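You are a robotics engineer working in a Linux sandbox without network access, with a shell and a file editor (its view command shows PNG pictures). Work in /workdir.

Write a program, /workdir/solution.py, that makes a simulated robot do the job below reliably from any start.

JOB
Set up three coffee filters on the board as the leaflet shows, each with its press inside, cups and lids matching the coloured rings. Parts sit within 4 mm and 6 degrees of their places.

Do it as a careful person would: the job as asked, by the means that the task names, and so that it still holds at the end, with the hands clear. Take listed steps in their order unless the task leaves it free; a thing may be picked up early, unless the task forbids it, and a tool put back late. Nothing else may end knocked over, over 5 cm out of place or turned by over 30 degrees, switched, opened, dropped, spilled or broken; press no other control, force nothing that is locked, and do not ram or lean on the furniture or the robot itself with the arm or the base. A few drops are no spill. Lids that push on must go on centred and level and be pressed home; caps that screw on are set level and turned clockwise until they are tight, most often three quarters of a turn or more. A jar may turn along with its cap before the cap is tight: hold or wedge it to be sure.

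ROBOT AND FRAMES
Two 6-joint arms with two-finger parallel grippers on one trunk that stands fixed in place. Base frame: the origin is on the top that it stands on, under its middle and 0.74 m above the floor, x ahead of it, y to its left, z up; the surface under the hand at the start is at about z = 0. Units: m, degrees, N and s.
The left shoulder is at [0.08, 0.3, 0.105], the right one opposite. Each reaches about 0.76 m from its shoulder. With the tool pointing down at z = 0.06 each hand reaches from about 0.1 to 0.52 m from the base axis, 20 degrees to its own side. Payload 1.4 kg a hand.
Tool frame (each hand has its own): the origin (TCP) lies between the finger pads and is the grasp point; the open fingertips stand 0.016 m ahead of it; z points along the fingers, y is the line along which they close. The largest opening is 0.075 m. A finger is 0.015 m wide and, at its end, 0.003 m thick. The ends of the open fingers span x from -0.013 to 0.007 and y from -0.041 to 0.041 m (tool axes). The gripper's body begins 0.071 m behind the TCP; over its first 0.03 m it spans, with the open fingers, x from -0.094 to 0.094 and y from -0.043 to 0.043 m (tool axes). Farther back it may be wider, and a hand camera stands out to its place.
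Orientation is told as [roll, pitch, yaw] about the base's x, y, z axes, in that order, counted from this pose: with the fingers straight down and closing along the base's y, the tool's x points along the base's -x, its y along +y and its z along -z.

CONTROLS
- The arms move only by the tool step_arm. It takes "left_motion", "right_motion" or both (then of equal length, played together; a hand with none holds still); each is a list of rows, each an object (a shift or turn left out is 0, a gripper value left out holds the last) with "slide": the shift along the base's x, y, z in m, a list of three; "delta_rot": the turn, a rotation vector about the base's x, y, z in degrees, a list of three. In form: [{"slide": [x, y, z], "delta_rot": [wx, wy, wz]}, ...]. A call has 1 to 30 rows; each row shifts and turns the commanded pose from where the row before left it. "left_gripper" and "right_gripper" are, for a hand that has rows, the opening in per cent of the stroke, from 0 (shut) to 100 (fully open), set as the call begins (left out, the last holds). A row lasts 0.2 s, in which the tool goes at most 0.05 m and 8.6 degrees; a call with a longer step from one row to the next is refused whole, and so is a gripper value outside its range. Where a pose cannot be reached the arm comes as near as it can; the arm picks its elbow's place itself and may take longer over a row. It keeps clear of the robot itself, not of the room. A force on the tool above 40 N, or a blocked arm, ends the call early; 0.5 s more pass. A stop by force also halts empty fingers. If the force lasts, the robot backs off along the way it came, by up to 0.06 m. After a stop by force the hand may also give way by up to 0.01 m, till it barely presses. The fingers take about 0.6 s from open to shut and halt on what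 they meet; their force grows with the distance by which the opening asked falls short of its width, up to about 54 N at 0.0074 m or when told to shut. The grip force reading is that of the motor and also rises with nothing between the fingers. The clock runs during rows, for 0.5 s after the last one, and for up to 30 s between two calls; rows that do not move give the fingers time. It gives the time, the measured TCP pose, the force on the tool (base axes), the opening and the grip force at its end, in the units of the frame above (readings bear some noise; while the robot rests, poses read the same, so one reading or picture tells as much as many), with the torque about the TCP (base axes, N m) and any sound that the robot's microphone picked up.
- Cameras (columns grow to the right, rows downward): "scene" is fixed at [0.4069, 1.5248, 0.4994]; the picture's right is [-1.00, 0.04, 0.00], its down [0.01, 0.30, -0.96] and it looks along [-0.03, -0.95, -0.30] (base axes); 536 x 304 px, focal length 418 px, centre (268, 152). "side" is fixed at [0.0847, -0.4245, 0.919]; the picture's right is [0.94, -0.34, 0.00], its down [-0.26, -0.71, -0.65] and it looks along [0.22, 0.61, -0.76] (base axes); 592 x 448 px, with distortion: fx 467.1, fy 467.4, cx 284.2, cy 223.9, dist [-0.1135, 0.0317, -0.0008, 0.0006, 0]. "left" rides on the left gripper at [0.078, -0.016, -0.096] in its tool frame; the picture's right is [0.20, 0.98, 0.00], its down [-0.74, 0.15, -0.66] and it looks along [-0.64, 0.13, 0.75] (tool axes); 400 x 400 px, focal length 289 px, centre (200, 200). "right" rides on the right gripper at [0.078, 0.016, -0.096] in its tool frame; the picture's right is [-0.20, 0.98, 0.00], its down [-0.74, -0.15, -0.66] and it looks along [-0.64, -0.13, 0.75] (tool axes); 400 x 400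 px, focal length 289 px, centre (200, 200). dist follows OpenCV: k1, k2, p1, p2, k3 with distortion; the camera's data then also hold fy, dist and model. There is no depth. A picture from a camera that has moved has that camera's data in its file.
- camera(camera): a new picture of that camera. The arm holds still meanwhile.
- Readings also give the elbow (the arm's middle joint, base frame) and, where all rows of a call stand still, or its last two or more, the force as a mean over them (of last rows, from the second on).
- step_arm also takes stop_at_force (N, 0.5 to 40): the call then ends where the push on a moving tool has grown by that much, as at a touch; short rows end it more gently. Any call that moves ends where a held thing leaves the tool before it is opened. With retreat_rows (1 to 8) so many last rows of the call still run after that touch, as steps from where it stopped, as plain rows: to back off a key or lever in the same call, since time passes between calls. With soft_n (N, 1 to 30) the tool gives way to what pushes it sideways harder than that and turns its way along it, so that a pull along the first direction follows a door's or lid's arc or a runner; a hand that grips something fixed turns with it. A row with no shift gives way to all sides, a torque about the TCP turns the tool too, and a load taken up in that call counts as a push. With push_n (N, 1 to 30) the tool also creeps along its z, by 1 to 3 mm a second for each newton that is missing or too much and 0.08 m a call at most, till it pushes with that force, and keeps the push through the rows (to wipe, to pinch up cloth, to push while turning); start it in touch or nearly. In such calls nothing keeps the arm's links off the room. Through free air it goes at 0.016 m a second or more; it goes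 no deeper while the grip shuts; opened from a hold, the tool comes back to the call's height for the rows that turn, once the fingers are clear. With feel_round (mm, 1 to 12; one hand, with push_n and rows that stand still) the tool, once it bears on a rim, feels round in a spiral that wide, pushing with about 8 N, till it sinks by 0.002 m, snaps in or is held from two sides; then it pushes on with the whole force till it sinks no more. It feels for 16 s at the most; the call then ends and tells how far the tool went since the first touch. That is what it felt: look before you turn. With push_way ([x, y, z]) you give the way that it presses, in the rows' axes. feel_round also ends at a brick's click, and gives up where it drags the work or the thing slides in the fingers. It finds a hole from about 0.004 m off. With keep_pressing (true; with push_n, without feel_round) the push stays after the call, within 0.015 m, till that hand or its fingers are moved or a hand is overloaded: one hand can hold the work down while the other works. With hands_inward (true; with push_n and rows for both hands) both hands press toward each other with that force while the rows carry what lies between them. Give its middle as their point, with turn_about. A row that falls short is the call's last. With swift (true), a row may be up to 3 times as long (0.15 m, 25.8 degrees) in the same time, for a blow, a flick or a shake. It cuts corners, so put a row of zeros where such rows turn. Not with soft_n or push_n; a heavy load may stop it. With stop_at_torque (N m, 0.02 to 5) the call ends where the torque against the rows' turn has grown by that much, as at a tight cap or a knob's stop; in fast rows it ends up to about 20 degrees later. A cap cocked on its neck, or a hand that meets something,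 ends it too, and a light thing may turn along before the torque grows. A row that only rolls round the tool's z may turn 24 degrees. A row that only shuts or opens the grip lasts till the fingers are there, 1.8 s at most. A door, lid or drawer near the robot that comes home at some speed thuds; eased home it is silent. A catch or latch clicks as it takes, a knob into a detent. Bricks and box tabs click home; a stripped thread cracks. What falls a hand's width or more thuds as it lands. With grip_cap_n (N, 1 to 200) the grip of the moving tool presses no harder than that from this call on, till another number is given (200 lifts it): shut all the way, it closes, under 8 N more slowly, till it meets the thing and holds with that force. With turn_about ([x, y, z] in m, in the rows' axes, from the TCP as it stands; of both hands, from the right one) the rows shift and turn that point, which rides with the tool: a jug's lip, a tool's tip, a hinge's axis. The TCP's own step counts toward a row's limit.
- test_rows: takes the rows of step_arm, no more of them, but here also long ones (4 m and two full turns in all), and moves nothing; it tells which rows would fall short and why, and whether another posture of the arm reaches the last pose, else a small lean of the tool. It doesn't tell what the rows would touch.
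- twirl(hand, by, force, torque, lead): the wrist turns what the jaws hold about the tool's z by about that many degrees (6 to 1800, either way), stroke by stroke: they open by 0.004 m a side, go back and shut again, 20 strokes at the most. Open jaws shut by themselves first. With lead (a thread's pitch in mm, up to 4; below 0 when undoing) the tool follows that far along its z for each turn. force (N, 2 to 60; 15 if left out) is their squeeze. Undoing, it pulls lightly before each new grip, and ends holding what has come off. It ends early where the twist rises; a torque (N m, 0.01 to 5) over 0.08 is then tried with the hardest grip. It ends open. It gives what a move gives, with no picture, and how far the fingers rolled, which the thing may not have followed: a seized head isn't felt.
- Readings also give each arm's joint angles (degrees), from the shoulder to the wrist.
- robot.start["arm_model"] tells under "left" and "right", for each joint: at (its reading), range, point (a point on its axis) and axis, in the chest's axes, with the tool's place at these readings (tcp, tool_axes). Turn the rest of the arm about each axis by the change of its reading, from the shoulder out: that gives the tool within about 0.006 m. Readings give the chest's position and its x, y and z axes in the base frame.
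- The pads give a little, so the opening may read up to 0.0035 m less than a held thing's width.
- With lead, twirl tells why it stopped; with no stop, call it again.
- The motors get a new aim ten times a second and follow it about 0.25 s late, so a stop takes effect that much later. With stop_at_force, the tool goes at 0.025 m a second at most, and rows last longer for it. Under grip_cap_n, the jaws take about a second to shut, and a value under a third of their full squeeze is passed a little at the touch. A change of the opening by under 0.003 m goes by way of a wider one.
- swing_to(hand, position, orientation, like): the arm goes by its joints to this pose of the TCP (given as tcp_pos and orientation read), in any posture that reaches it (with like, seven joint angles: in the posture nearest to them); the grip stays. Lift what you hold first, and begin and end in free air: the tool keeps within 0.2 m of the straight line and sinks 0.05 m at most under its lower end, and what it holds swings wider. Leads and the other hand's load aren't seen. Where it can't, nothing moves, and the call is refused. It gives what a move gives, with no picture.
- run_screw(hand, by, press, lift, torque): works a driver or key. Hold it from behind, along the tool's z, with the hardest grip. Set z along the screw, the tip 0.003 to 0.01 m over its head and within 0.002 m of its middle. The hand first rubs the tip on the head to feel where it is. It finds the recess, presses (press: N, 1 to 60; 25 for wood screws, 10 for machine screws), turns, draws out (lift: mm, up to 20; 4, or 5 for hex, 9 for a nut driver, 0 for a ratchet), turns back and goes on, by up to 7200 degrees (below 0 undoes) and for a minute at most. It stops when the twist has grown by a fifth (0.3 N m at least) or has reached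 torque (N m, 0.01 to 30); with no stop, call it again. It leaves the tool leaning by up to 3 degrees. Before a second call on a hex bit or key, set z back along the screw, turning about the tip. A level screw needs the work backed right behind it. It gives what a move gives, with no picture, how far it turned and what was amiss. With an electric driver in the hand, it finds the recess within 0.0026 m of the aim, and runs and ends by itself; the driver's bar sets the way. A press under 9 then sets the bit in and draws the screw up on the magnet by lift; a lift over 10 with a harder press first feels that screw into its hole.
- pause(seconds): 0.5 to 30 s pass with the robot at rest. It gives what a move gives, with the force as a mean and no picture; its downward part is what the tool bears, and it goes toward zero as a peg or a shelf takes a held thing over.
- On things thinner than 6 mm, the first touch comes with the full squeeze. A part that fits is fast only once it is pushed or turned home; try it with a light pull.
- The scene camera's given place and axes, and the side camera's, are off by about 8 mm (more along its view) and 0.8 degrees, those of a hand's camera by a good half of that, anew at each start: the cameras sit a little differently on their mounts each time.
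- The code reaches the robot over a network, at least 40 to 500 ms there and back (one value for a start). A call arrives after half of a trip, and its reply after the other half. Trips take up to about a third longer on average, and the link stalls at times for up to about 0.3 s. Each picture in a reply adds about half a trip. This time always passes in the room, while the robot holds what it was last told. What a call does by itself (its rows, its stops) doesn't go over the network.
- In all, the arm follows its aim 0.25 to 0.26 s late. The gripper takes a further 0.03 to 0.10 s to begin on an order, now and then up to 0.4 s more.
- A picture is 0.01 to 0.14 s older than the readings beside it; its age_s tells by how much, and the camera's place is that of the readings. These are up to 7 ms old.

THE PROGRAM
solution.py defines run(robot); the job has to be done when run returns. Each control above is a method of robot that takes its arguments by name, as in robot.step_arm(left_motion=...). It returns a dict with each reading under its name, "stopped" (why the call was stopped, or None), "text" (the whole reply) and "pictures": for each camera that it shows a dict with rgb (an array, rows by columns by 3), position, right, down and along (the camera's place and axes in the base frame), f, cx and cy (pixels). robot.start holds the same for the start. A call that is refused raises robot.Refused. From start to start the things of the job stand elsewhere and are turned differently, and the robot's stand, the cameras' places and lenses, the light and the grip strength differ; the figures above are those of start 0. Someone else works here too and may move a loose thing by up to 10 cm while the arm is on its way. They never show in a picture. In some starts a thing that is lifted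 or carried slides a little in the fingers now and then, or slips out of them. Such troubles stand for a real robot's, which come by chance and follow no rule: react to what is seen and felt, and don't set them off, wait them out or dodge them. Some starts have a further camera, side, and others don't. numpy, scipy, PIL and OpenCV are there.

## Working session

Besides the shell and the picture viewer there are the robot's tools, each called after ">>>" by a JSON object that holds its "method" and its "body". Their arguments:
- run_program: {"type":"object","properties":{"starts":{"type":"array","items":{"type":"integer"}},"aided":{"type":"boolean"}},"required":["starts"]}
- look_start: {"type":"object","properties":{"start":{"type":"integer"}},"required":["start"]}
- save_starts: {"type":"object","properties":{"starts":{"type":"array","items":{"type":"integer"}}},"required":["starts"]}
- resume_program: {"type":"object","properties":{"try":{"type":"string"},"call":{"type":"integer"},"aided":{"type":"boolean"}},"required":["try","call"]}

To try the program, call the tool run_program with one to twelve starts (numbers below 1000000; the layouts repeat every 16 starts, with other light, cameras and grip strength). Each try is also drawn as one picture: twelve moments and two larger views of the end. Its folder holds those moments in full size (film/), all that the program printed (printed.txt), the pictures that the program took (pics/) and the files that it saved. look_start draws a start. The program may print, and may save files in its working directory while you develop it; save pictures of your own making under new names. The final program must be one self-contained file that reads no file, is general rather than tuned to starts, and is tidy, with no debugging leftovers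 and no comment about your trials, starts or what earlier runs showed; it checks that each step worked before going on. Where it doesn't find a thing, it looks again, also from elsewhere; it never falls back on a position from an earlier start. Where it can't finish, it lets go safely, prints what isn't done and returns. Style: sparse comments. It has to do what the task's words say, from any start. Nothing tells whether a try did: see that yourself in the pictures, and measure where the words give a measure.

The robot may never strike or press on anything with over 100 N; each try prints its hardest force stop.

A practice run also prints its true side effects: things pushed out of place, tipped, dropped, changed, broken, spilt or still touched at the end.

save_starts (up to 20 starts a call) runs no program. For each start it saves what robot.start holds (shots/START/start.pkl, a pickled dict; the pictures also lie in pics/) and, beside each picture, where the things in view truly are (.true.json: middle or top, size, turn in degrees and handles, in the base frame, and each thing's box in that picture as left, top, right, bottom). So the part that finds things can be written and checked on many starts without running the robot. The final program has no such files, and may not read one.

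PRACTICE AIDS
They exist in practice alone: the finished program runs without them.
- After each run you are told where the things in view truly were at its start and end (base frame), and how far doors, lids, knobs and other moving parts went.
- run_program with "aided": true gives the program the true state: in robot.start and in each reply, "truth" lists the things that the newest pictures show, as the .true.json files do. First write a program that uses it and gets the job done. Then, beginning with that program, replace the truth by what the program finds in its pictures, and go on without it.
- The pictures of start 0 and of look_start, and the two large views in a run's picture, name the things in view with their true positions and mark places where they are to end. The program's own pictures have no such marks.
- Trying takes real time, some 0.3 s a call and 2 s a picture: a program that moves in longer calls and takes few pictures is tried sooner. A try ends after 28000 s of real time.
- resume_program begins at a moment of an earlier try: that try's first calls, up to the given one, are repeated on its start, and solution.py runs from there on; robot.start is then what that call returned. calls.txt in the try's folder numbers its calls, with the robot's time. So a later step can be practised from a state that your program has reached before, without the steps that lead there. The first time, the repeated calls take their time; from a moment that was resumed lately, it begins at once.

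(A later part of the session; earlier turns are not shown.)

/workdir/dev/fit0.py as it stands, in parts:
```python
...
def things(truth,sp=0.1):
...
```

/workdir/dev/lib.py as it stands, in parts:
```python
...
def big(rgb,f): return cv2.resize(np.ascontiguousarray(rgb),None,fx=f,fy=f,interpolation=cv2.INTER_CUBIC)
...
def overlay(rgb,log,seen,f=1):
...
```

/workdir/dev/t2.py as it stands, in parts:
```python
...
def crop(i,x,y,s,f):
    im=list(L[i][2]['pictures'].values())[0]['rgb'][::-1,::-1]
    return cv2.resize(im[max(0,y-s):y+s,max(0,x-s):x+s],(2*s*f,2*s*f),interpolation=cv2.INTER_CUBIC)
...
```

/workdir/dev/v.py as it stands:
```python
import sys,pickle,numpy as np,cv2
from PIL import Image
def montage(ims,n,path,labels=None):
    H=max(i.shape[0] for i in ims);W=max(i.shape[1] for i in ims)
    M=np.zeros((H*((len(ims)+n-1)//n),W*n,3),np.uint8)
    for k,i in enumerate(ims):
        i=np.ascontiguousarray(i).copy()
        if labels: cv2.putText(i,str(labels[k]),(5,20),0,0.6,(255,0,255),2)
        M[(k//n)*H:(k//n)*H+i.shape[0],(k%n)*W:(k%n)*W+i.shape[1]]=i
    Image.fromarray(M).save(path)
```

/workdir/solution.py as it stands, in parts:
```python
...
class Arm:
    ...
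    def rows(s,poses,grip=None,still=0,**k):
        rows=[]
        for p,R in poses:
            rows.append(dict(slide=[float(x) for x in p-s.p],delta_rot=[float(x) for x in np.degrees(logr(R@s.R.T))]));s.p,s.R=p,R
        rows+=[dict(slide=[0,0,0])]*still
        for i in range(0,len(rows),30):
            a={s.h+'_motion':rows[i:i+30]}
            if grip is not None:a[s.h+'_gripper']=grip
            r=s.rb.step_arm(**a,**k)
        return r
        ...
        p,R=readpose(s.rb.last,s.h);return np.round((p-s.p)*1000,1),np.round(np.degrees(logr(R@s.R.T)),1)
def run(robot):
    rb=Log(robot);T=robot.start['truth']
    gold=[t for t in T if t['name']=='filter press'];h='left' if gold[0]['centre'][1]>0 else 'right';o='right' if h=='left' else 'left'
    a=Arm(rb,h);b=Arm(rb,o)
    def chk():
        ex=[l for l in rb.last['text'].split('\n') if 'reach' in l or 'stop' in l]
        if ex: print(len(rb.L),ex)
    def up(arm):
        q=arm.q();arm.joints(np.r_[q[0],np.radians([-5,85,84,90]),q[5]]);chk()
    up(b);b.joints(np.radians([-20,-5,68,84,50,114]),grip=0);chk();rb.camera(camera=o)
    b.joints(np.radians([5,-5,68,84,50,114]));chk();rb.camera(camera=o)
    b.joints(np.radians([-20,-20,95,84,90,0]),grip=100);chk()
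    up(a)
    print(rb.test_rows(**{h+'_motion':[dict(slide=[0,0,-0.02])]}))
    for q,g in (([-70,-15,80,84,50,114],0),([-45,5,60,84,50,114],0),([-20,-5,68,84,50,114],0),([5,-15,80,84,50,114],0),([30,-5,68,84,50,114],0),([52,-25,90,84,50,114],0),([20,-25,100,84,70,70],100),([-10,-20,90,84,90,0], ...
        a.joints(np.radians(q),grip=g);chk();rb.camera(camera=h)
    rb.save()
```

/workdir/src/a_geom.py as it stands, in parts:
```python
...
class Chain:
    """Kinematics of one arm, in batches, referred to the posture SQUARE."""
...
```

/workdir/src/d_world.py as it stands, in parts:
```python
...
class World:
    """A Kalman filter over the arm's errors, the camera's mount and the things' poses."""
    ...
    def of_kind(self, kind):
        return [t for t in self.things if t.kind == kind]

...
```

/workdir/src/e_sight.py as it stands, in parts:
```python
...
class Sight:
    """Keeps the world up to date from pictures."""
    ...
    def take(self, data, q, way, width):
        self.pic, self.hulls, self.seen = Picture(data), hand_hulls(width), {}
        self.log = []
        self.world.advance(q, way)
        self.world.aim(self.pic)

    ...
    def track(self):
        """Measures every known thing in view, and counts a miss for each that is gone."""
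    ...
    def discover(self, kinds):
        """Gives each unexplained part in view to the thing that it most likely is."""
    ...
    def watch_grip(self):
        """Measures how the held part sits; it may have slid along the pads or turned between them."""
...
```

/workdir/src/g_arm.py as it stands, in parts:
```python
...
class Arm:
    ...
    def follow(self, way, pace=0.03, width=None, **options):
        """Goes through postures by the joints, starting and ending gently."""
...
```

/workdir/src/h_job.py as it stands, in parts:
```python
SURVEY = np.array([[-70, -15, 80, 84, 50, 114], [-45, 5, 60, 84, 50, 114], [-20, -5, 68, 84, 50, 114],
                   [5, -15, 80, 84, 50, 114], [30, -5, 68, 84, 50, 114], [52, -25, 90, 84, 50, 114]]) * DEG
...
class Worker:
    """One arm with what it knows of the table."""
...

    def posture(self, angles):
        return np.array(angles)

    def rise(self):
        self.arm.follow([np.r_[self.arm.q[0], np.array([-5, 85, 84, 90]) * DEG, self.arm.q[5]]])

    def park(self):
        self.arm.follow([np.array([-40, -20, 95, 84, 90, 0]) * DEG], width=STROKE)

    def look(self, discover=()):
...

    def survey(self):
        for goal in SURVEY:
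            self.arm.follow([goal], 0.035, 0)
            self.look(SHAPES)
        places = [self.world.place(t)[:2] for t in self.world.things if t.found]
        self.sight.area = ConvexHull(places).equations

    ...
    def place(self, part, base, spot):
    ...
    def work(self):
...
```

```bash
cd /workdir; (python dev/t11.py 10 11 12 > /tmp/o1 2>&1 &  python dev/t11.py 13 14 15 > /tmp/o2 2>&1; wait; cat /tmp/o1 /tmp/o2 | grep -E '^[0-9]')
python - <<'EOF'
s=open('/workdir/src/h_job.py').read()
s=s.replace("    def posture(self, angles):\n        return np.array(angles)\n\n","")
s=s.replace("    def survey(self):\n        for goal in SURVEY:","""    def has_board(self):
        \"\"\"Looks for the board from above, and tells whether it lies on this arm's side.\"\"\"
        for goal in SURVEY[2:4]:
            self.arm.follow([goal], 0.035, 0)
            self.look(SHAPES)
            rings = [self.world.place(t) for t in self.world.of_kind('ring') if t.found]
            if rings:
                return np.mean(rings, 0)[1] * self.arm.chain.foot[1] > 0
        return False

    def survey(self):
        for goal in SURVEY[[1, 0, 3, 4, 5]]:""")
s+='''
def run(robot):
    workers = [Worker(robot, hand) for hand in ('left', 'right')]
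    for worker in workers:
        worker.rise()
    for worker, other in (workers, workers[::-1]):
        other.park()
        if worker.has_board():
            worker.work()
            break
'''
open('/workdir/src/h_job.py','w').write(s)
EOF
cat > dev/harness.py <<'EOF'

import pickle, time, traceback
class Log:
    def __init__(s,robot): s.r=robot;s.L=[('start',{},robot.start)];s.start=robot.start;s.Refused=robot.Refused;s.t=0
    def __getattr__(s,n):
        def f(**k):
            r=getattr(s.r,n)(**k);s.L.append((n,k,r));s.t=r.get('time_s',s.t)
            if n=='step_arm' and (r['stopped'] or 'reach' in r['text']): _say('STOP',r['stopped'],[l for l in r['text'].split('\n') if 'reach' in l])
            return r
        return f
_lines=[];_snaps={};_rb=None;_print=print
def _say(*a):
    _lines.append('%d t%.0f '%(len(_rb.L)-1,_rb.t)+' '.join(str((x*1000).round(1).tolist()) if isinstance(x,np.ndarray) else str(x) for x in a))
def print(*a): _say('PRINT',*a);_print(len(_rb.L)-1,*a)
Worker.note=lambda self,*a:_say(*a)
_look=Worker.look
def _state(w): return dict(x=w.world.x.copy(),P=w.world.P.astype(np.float64).copy(),wq=w.world.q,things=[(t.found,w.world.things.index(t.base) if t.base else None,t.hits,t.misses) for t in w.world.things],held=w.world.things.index(w.sight.held) if w.sight.held else None,grip=w.sight.grip)
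def _look2(self,*a,**k):
    b=_state(self);r=_look(self,*a,**k);i=len(_rb.L)-1;e=_state(self);del e['P']
    _snaps[i]=dict(hand=self.hand,before=b,after=e,q=self.arm.q,way=self.arm.way,width=self.arm.width,discover=list(a[0]) if a else [],eye=self.sight.pic.eye,axes=self.sight.pic.axes,
        fits=[(str(t),f.quality,f.share,f.support,any(f is x for x in r.values()),f.pose) for t,f in self.sight.log],caller=[f.name for f in traceback.extract_stack()[-3:-1]])
    return r
Worker.look=_look2
_run=run
def run(robot):
    global _rb
    _rb=Log(robot);t0=time.time();c0=time.process_time()
    try: _run(_rb)
    except Exception: _say(traceback.format_exc());_print(traceback.format_exc()[-600:])
    _say('END wall %.0f cpu %.0f'%(time.time()-t0,time.process_time()-c0))
    pickle.dump((_rb.L,_snaps),open('log.pkl','wb'));open('notes.txt','w').write('\n'.join(_lines)+'\n')
EOF
cat > dev/build.sh <<'EOF'
#!/bin/bash
cd /workdir; cat src/*.py dev/harness.py $@ > solution.py; python -m py_compile solution.py && wc -l solution.py
EOF
chmod +x dev/build.sh; dev/build.sh
```

```text
10 r g22/0/29 g26/20/20 g20/30/21 c22/0/26 c20/0/21 c28/0/26 p24/40/13 p20/50/13 p6/-50/6>R0.12 p20/0/13 l20/0/17 l20/0/17 l20/-40/17 8s
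13 r g22/0/40 g22/0/40 g12/-50/15 c22/0/26 c22/0/25 c32/0/26 p20/-40/13 p20/0/13 p20/-40/13 l24/40/17 l20/0/17 l20/-30/17 5s
14 l g22/0/35 g22/0/30 g22/0/40 c16/-50/17 c34/0/26 c22/0/26 p20/20/13 p18/0/14 p20/0/13 l20/0/17 l20/0/17 l20/0/17 4s
15 l g22/0/32 g22/0/33 g22/0/40 c6/-50/7>R0.13 c22/0/26 c34/-30/19 c32/30/18 p20/0/13 p20/0/13 p20/40/13 l28/40/17 l18/0/17 l20/0/17 7s
1361 solution.py
```

>>> {"method": "run_program", "body": {"starts": [0,1], "aided": true}}

```text
start 0: the program ran to its end; ended at 452 s after 305 calls; force stops 0; side effects: none; picture: runs/007_start0/film.png
truly, at the start (base frame, m): milk glass middle [0.412, 0.58, 0.038], turned -125.0 degrees; red filter cup middle [0.223, 0.058, 0.029], turned -134.0 degrees; filter press middle [0.299, 0.34, 0.014], turned -118.0 degrees; red filter lid middle [0.219, 0.21, 0.014], turned -133.0 degrees; milk glass middle [0.262, -0.047, 0.038], turned -143.0 degrees; gold filter cup middle [0.638, 0.337, 0.029], turned -161.0 degrees; filter press middle [0.264, 0.269, 0.014], turned -139.0 degrees; gold filter lid middle [0.163, 0.125, 0.014], turned -125.0 degrees; milk glass middle [0.531, 0.382, 0.038], turned -145.0 degrees; green filter cup middle [0.127, -0.067, 0.029], turned -144.0 degrees; filter press middle [0.342, 0.411, 0.014], turned -119.0 degrees; green filter lid middle [0.465, 0.471, 0.014], turned -138.0 degrees; coffee board middle [0.385, 0.209, 0.016], turned -135.0 degrees; condensed milk tin middle [0.364, -0.421, 0.043], turned -117.0 degrees; roast coffee tin middle [0.293, -0.491, 0.043], turned -113.0 degrees; leaflet middle [0.676, 0.03, 0.133], turned -139.0 degrees
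truly, at the end (base frame, m): milk glass middle [0.312, 0.134, 0.057], turned 164.0 degrees; red filter cup middle [0.459, 0.282, 0.117], turned -82.0 degrees; filter press middle [0.458, 0.282, 0.124], turned -130.0 degrees; red filter lid middle [0.459, 0.282, 0.154], turned -64.0 degrees; milk glass middle [0.385, 0.208, 0.057], turned -109.0 degrees; gold filter cup middle [0.385, 0.209, 0.117], turned -162.0 degrees; filter press middle [0.385, 0.209, 0.124], turned -115.0 degrees; gold filter lid middle [0.384, 0.209, 0.154], turned -51.0 degrees; milk glass middle [0.46, 0.283, 0.057], turned -157.0 degrees; green filter cup middle [0.312, 0.135, 0.117], turned -97.0 degrees; filter press middle [0.311, 0.135, 0.124], turned -174.0 degrees; green filter lid middle [0.312, 0.134, 0.154], turned 165.0 degrees; roast coffee tin middle [0.293, -0.491, 0.043], turned -113.0 degrees; coffee board middle [0.385, 0.209, 0.016], turned -135.0 degrees; condensed milk tin middle [0.364, -0.421, 0.043], turned -117.0 degrees; leaflet middle [0.676, 0.03, 0.133], turned -139.0 degrees

start 1: the program ran to its end; ended at 460 s after 323 calls; force stops 0; side effects: none; picture: runs/007_start1/film.png
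truly, at the start (base frame, m): milk glass middle [0.394, 0.479, 0.038], turned -167.0 degrees; red filter cup middle [0.054, 0.132, 0.029], turned -148.0 degrees; filter press middle [0.319, 0.268, 0.014], turned -140.0 degrees; red filter lid middle [0.206, 0.144, 0.014], turned -161.0 degrees; milk glass middle [0.278, -0.069, 0.038], turned -146.0 degrees; gold filter cup middle [0.637, 0.399, 0.029], turned -157.0 degrees; filter press middle [0.268, 0.205, 0.014], turned -150.0 degrees; gold filter lid middle [0.18, 0.004, 0.014], turned -135.0 degrees; milk glass middle [0.58, 0.281, 0.038], turned -164.0 degrees; green filter cup middle [0.177, -0.133, 0.029], turned -146.0 degrees; filter press middle [0.376, 0.324, 0.014], turned -132.0 degrees; green filter lid middle [0.499, 0.394, 0.014], turned -138.0 degrees; condensed milk tin middle [0.364, -0.491, 0.043], turned -117.0 degrees; roast coffee tin middle [0.293, -0.562, 0.043], turned -113.0 degrees; leaflet middle [0.658, -0.048, 0.133], turned -123.0 degrees; coffee board middle [0.385, 0.138, 0.016], turned -135.0 degrees
truly, at the end (base frame, m): milk glass middle [0.312, 0.063, 0.057], turned 121.0 degrees; red filter cup middle [0.46, 0.213, 0.117], turned -17.0 degrees; filter press middle [0.31, 0.064, 0.124], turned -177.0 degrees; red filter lid middle [0.46, 0.212, 0.154], turned -154.0 degrees; milk glass middle [0.386, 0.138, 0.057], turned -114.0 degrees; gold filter cup middle [0.385, 0.138, 0.117], turned 165.0 degrees; filter press middle [0.384, 0.139, 0.124], turned -150.0 degrees; gold filter lid middle [0.386, 0.138, 0.154], turned -93.0 degrees; milk glass middle [0.461, 0.213, 0.057], turned -174.0 degrees; green filter cup middle [0.311, 0.063, 0.117], turned -114.0 degrees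; filter press middle [0.459, 0.212, 0.124], turned -148.0 degrees; green filter lid middle [0.311, 0.064, 0.154], turned 166.0 degrees; coffee board middle [0.385, 0.138, 0.016], turned -135.0 degrees; roast coffee tin middle [0.293, -0.562, 0.043], turned -113.0 degrees; condensed milk tin middle [0.364, -0.491, 0.043], turned -117.0 degrees; leaflet middle [0.658, -0.048, 0.133], turned -123.0 degrees
```

View /workdir/runs/007_start0/film.png

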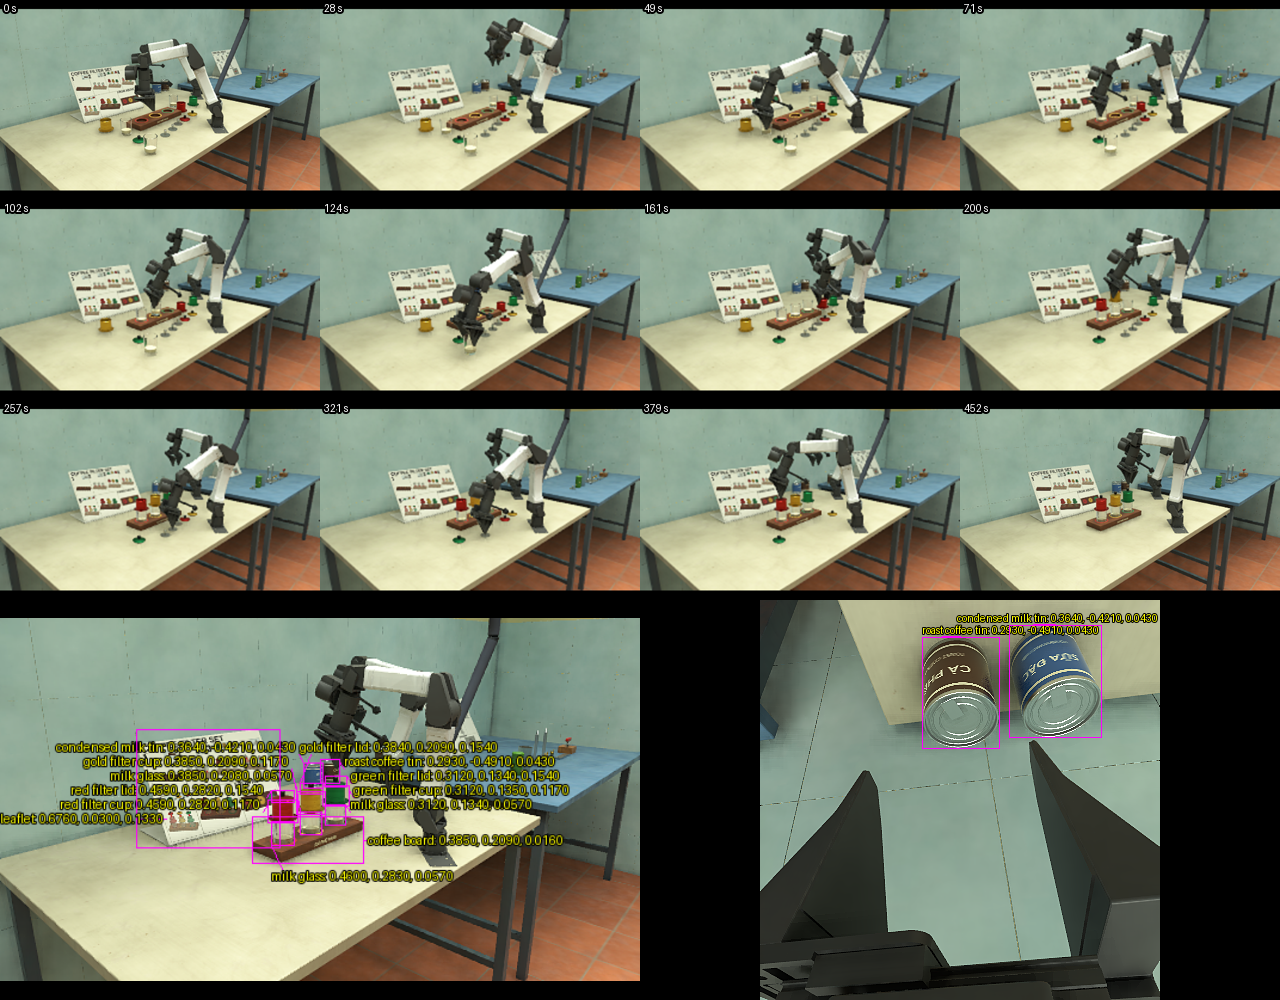

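```bash
cd /workdir; cat runs/007_start0/notes.txt | cut -c1-90 | paste - - | column -t -s$'\t'; tail -1 runs/007_start1/notes.txt; wc -l src/*; cp solution.py dev/sol_v1.py
```

```text
323 t460 END wall 718 cpu 69
  139 src/a_geom.py
  120 src/b_shapes.py
  184 src/c_vision.py
  166 src/d_world.py
  216 src/e_sight.py
  210 src/f_plan.py
   80 src/g_arm.py
  215 src/h_job.py
 1330 totalbash: column: command not found
```

```bash
cd /workdir; cat > dev/an.py <<'EOF'
exec(open('/workdir/dev/lib.py').read())
class Run:
    def __init__(s,name):
        s.L,s.S=pickle.load(open(glob.glob(f'/workdir/runs/{name}/log.pkl')[0],'rb'));s.st=s.L[0][2]
    def restore(s,i,when='before'):
        n=s.S[i];h=n['hand'];W=World(Chain(s.st,h),h);S=Sight(W);b=n[when];W.x=b['x'].copy();W.P=n['before']['P'].copy();W.q=b['wq']
        for t,(f,ba,hi,mi) in zip(W.things,b['things']): t.found,t.base,t.hits,t.misses=f,None if ba is None else W.things[ba],hi,mi
        S.held=None if b['held'] is None else W.things[b['held']];S.grip=b['grip'];return W,S,n
    def rgb(s,i): return s.L[i][2]['pictures'][s.S[i]['hand']]['rgb']
    def relook(s,i,discover=None):
        W,S,n=s.restore(i);S.take(s.L[i][2]['pictures'][n['hand']],n['q'],n['way'],n['width'])
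        if S.held: S.watch_grip()
        S.track();d=n['discover'] if discover is None else discover
        if d: S.discover(d)
        return W,S
    def show(s,I,path='view/a.png',f=1,n=4,raw=False,crop=None):
        ims=[]
        for i in I:
            if raw: im=big(s.rgb(i),f)
            else: W,S=s.relook(i);im=overlay(s.rgb(i),S.log,S.seen,f)
            ims.append(im if crop is None else im[crop[1]*f:crop[3]*f,crop[0]*f:crop[2]*f])
        montage(ims,n,path,I)
EOF
sed -E 's/ t[0-9]+//; s/, /,/g' runs/007_start0/notes.txt | cut -c1-60 | paste -d'|' - - - -; python -c "
exec(open('dev/an.py').read())
r=Run('007_start0');I=sorted(r.S);print(I);r.show(I[6:18])"
```

```text
22 grasp glass [-1.1,-0.0,0.7]|34 hover glass [-0.1,0.2,0.2]|35 hover glass [0.0,-0.2,-0.1]|37 down glass [1.6,0.2,-3.0]
41 left glass [0.6,0.3,0.8] True|47 grasp glass [-0.8,-0.1,0.4]|58 hover glass [-0.7,0.1,-0.1]|60 hover glass [0.1,0.5,0.1]
61 hover glass [0.3,0.3,0.1]|63 down glass [-0.9,0.4,0.4]|67 left glass [1.2,0.0,1.8] True|75 grasp glass [-0.4,-0.3,0.7]
86 hover glass [0.4,0.2,0.1]|87 hover glass [0.1,0.2,0.4]|89 down glass [1.2,-0.5,-4.5]|93 left glass [-0.2,-0.2,1.0] True
98 grasp red cup [0.1,0.3,0.1]|109 hover red cup [0.5,0.2,-0.6]|110 hover red cup [0.4,-0.1,-0.2]|112 down red cup [-1.3,-0.1,-0.6]
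116 left red cup [-1.0,0.0,-0.1] True|121 grasp gold cup [-0.5,-0.6,-0.2]|129 hover gold cup [-0.1,-0.3,1.4]|131 down gold cup [-2.0,1.2,-0.7]
135 left gold cup [-1.3,0.5,-0.4] True|140 grasp green cup [-0.4,0.6,0.7]|152 hover green cup [-0.6,0.6,1.8]|155 hover green cup [-0.3,-0.2,-0.5]
156 hover green cup [-0.2,-0.0,-0.5]|158 down green cup [0.5,-0.4,-5.4]|162 left green cup [-1.6,0.9,0.7] True|167 grasp press [0.3,-0.2,-0.1]
176 hover press [-0.1,0.3,1.2]|177 hover press [-0.1,0.2,1.3]|179 down press [-0.1,-0.2,-2.2]|183 left press [-0.1,-0.2,-2.2] False
188 grasp press [0.2,0.3,-0.0]|200 hover press [0.3,0.1,-0.4]|201 hover press [0.5,0.0,-0.3]|203 down press [-0.5,-0.1,0.5]
207 left press [0.7,-0.3,0.8] True|213 grasp press [-0.7,-0.9,-0.2]|225 hover press [-0.1,-0.1,-0.4]|226 hover press [0.2,0.0,-0.4]
228 down press [0.3,-0.1,1.0]|232 left press [0.3,-0.2,0.9] False|237 grasp red lid [0.5,0.5,0.7]|247 hover red lid [-0.4,0.3,-0.4]
252 hover red lid [0.4,-0.9,2.5]|254 hover red lid [-0.5,0.1,-0.9]|256 down red lid [-0.7,0.4,-1.5]|260 left red lid [-0.9,0.5,-0.0] True
265 grasp gold lid [0.3,-0.2,0.3]|275 hover gold lid [-0.5,-0.4,-0.7]|276 hover gold lid [-0.1,0.0,-0.9]|278 down gold lid [2.1,-0.2,-2.8]
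282 left gold lid [1.4,-0.2,-1.3] True|287 grasp green lid [-0.7,0.1,0.6]|298 hover green lid [0.1,-0.4,0.8]|299 hover green lid [0.2,-0.3,1.1]
301 down green lid [0.1,-0.1,-1.8]|305 left green lid [-0.1,-0.1,-0.8] True|305 END wall 709 cpu 76|
[5, 7, 9, 11, 13, 15, 17, 19, 24, 26, 28, 30, 35, 37, 41, 43, 45, 49, 51, 53, 55, 59, 61, 63, 67, 69, 71, 77, 79, 82, 84, 87, 89, 93, 95, 97, 100, 102, 104, 106, 110, 112, 116, 118, 120, 123, 125, 127, 129, 131, 135, 137, 139, 142, 144, 146, 148, 153, 156, 158, 162, 164, 166, 169, 171, 173, 175, 177, 179, 183, 185, 187, 190, 192, 194, 196, 201, 203, 207, 209, 211, 215, 217, 219, 221, 226, 228, 232, 234, 236, 239, 241, 243, 245, 248, 253, 256, 260, 262, 264, 267, 269, 271, 273, 276, 278, 282, 284, 286, 289, 291, 294, 296, 299, 301, 305]
```

View /workdir/view/a.png

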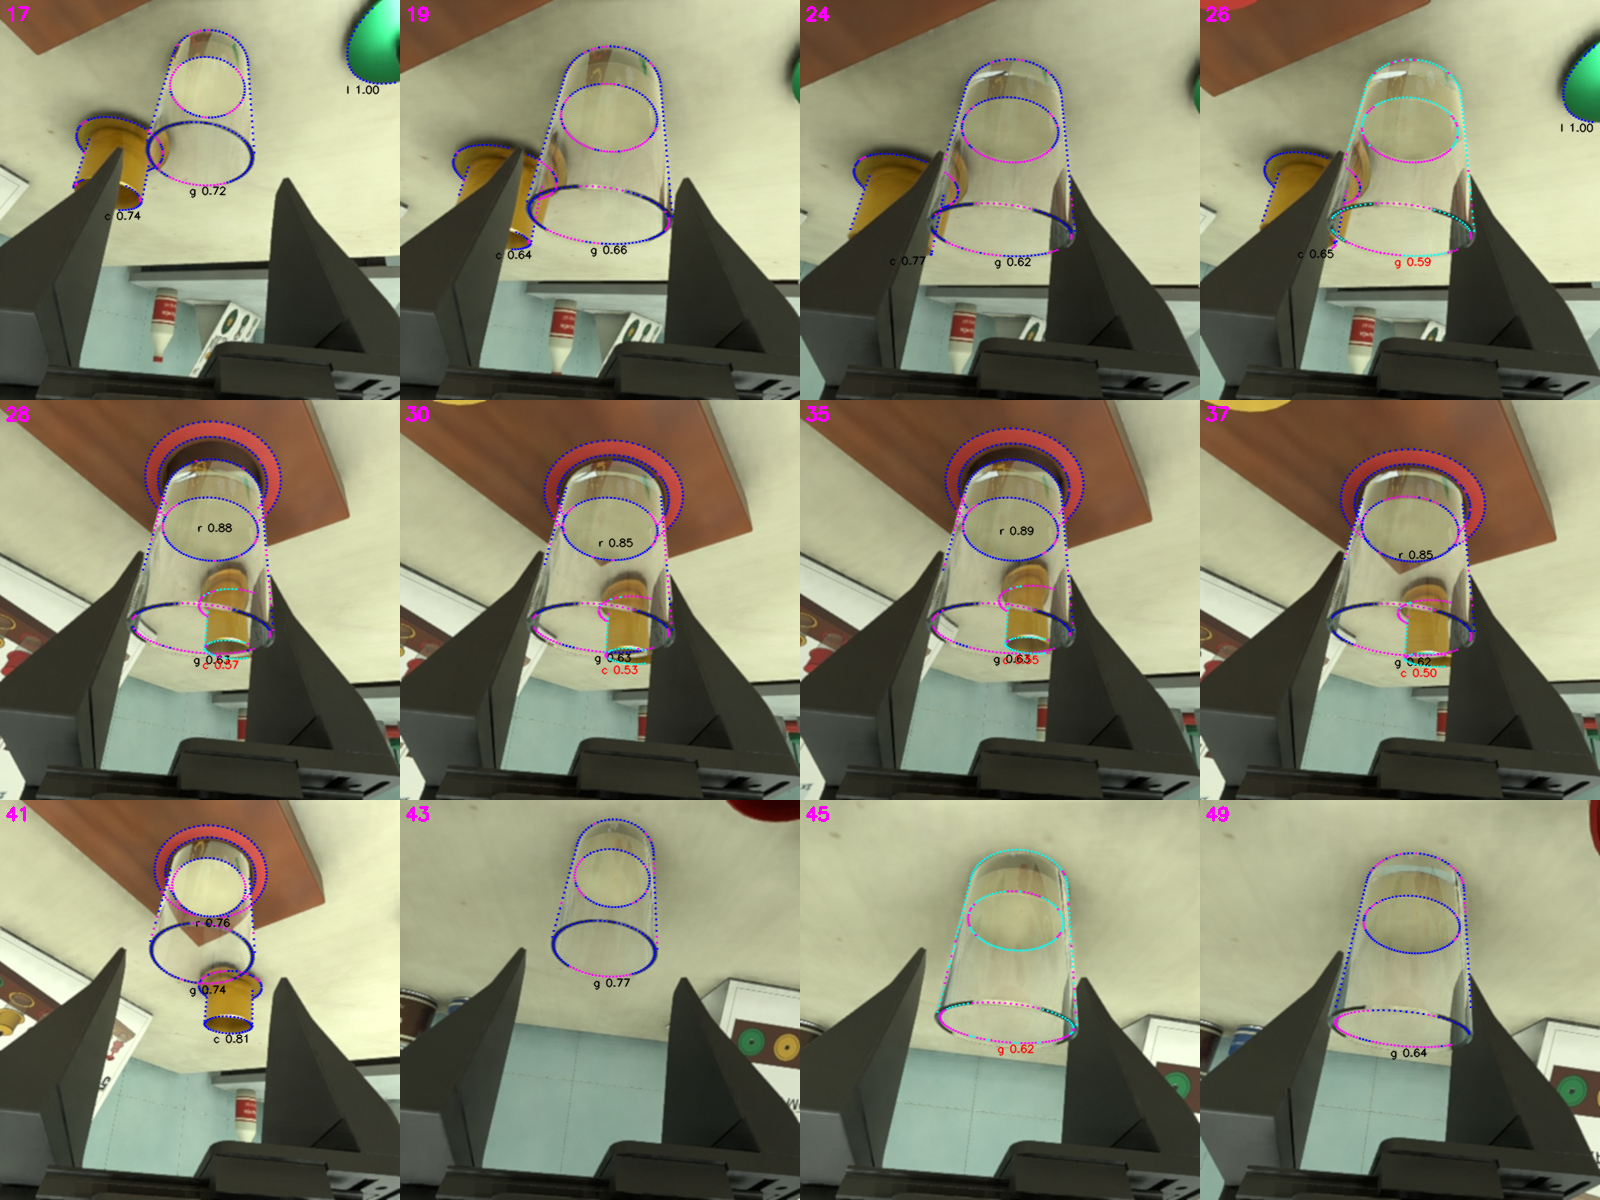

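```bash
cd /workdir; python -c "
exec(open('dev/an.py').read())
r=Run('007_start0');a=[big(r.rgb(i),3)[120:860,330:870] for i in (26,30,49)]
r=Run('007_start1');I=sorted(r.S);print(I[:30]);a+=[big(r.rgb(i),3)[120:860,330:870] for i in (I[7],I[10],I[13])]
montage(a,3,'view/a.png')"
```

```text
[5, 7, 9, 11, 13, 15, 17, 19, 24, 26, 28, 30, 35, 38, 40, 44, 46, 48, 54, 56, 58, 60, 62, 66, 68, 70, 76, 78, 81, 83]
```

View /workdir/view/a.png

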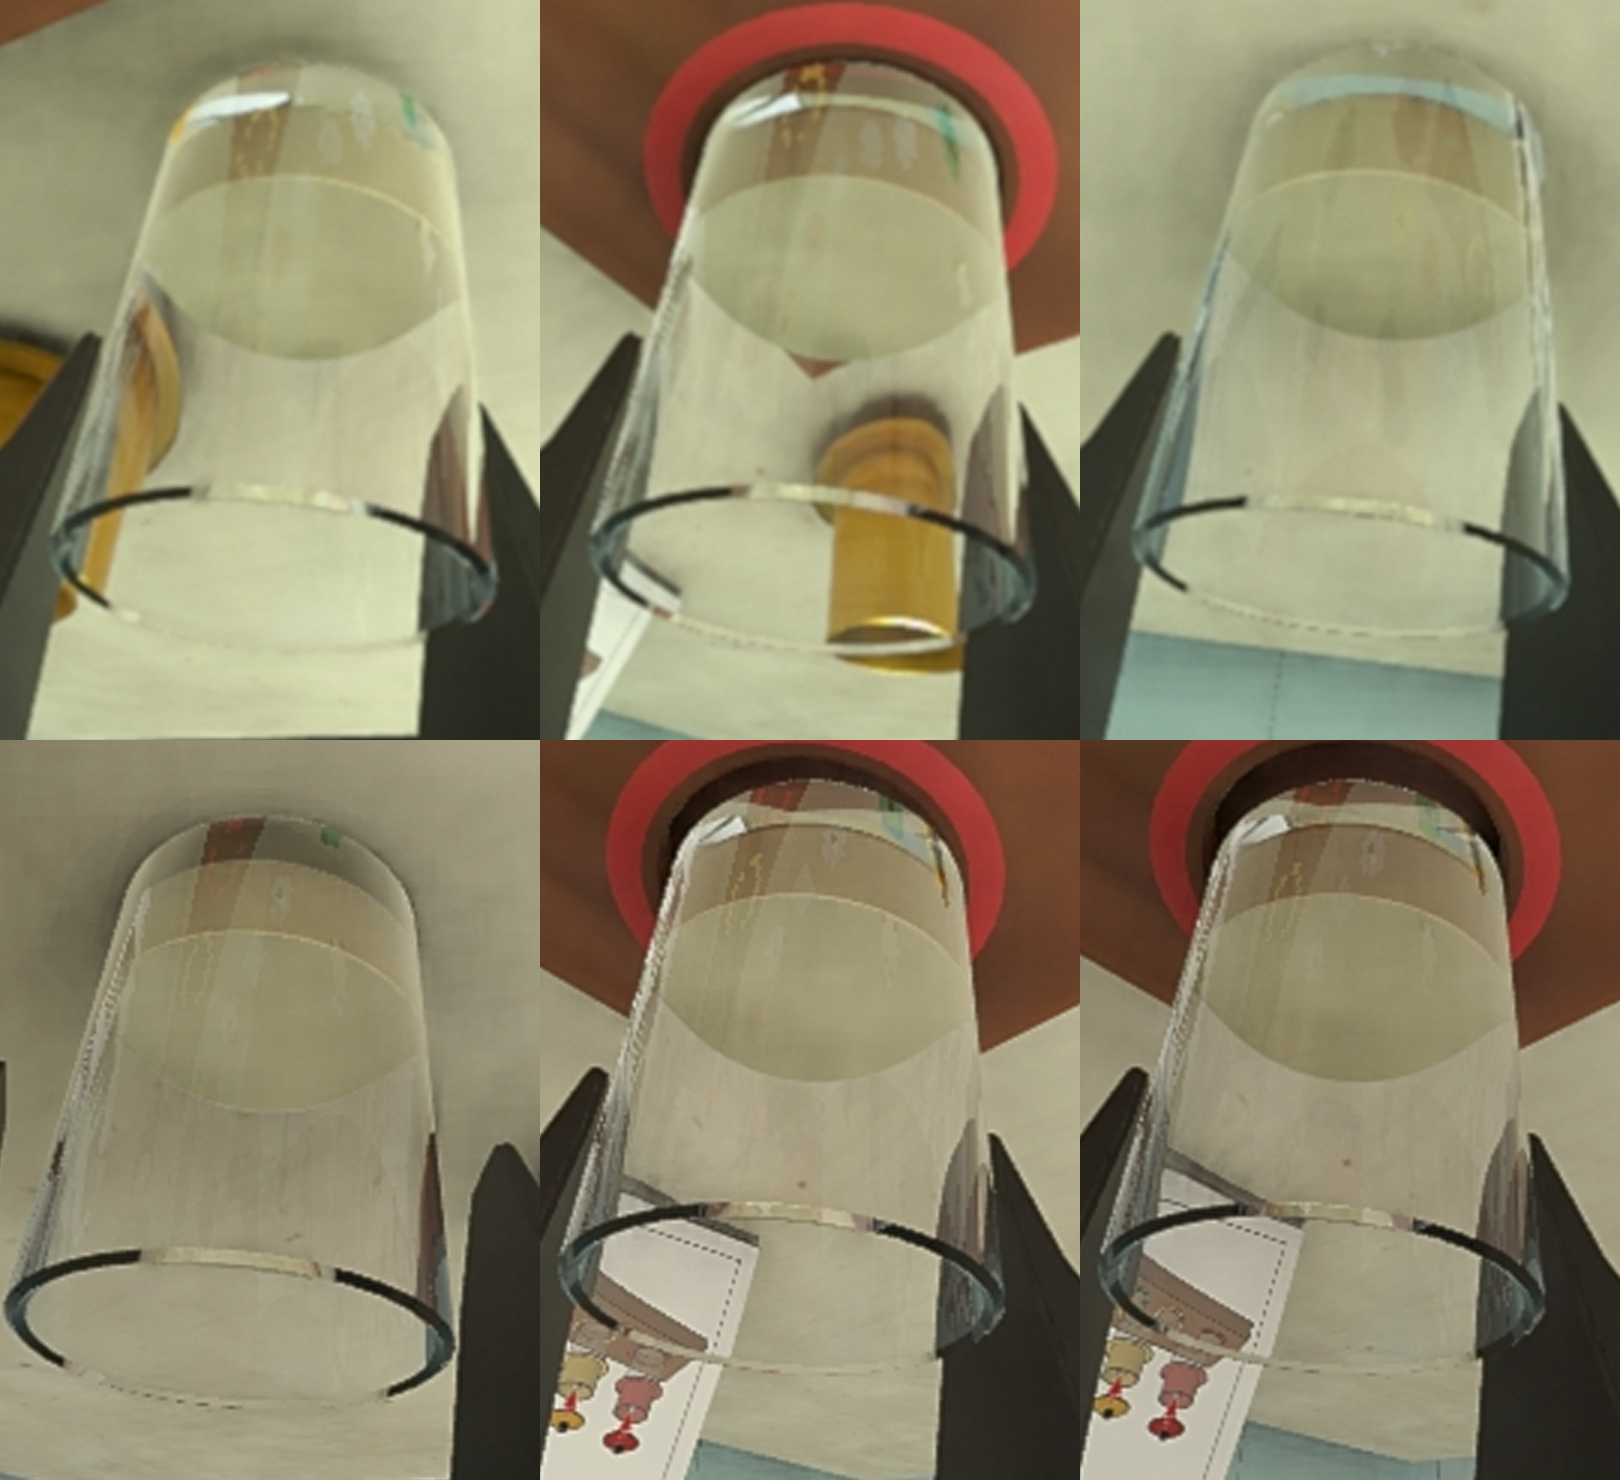

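```bash
cd /workdir; python -c "
exec(open('dev/an.py').read())
r=Run('007_start0');r.show([100,106,112,169,177,179,183,239,256],f=2,n=3,crop=(70,20,330,280))"
```

```text
(no output)
```

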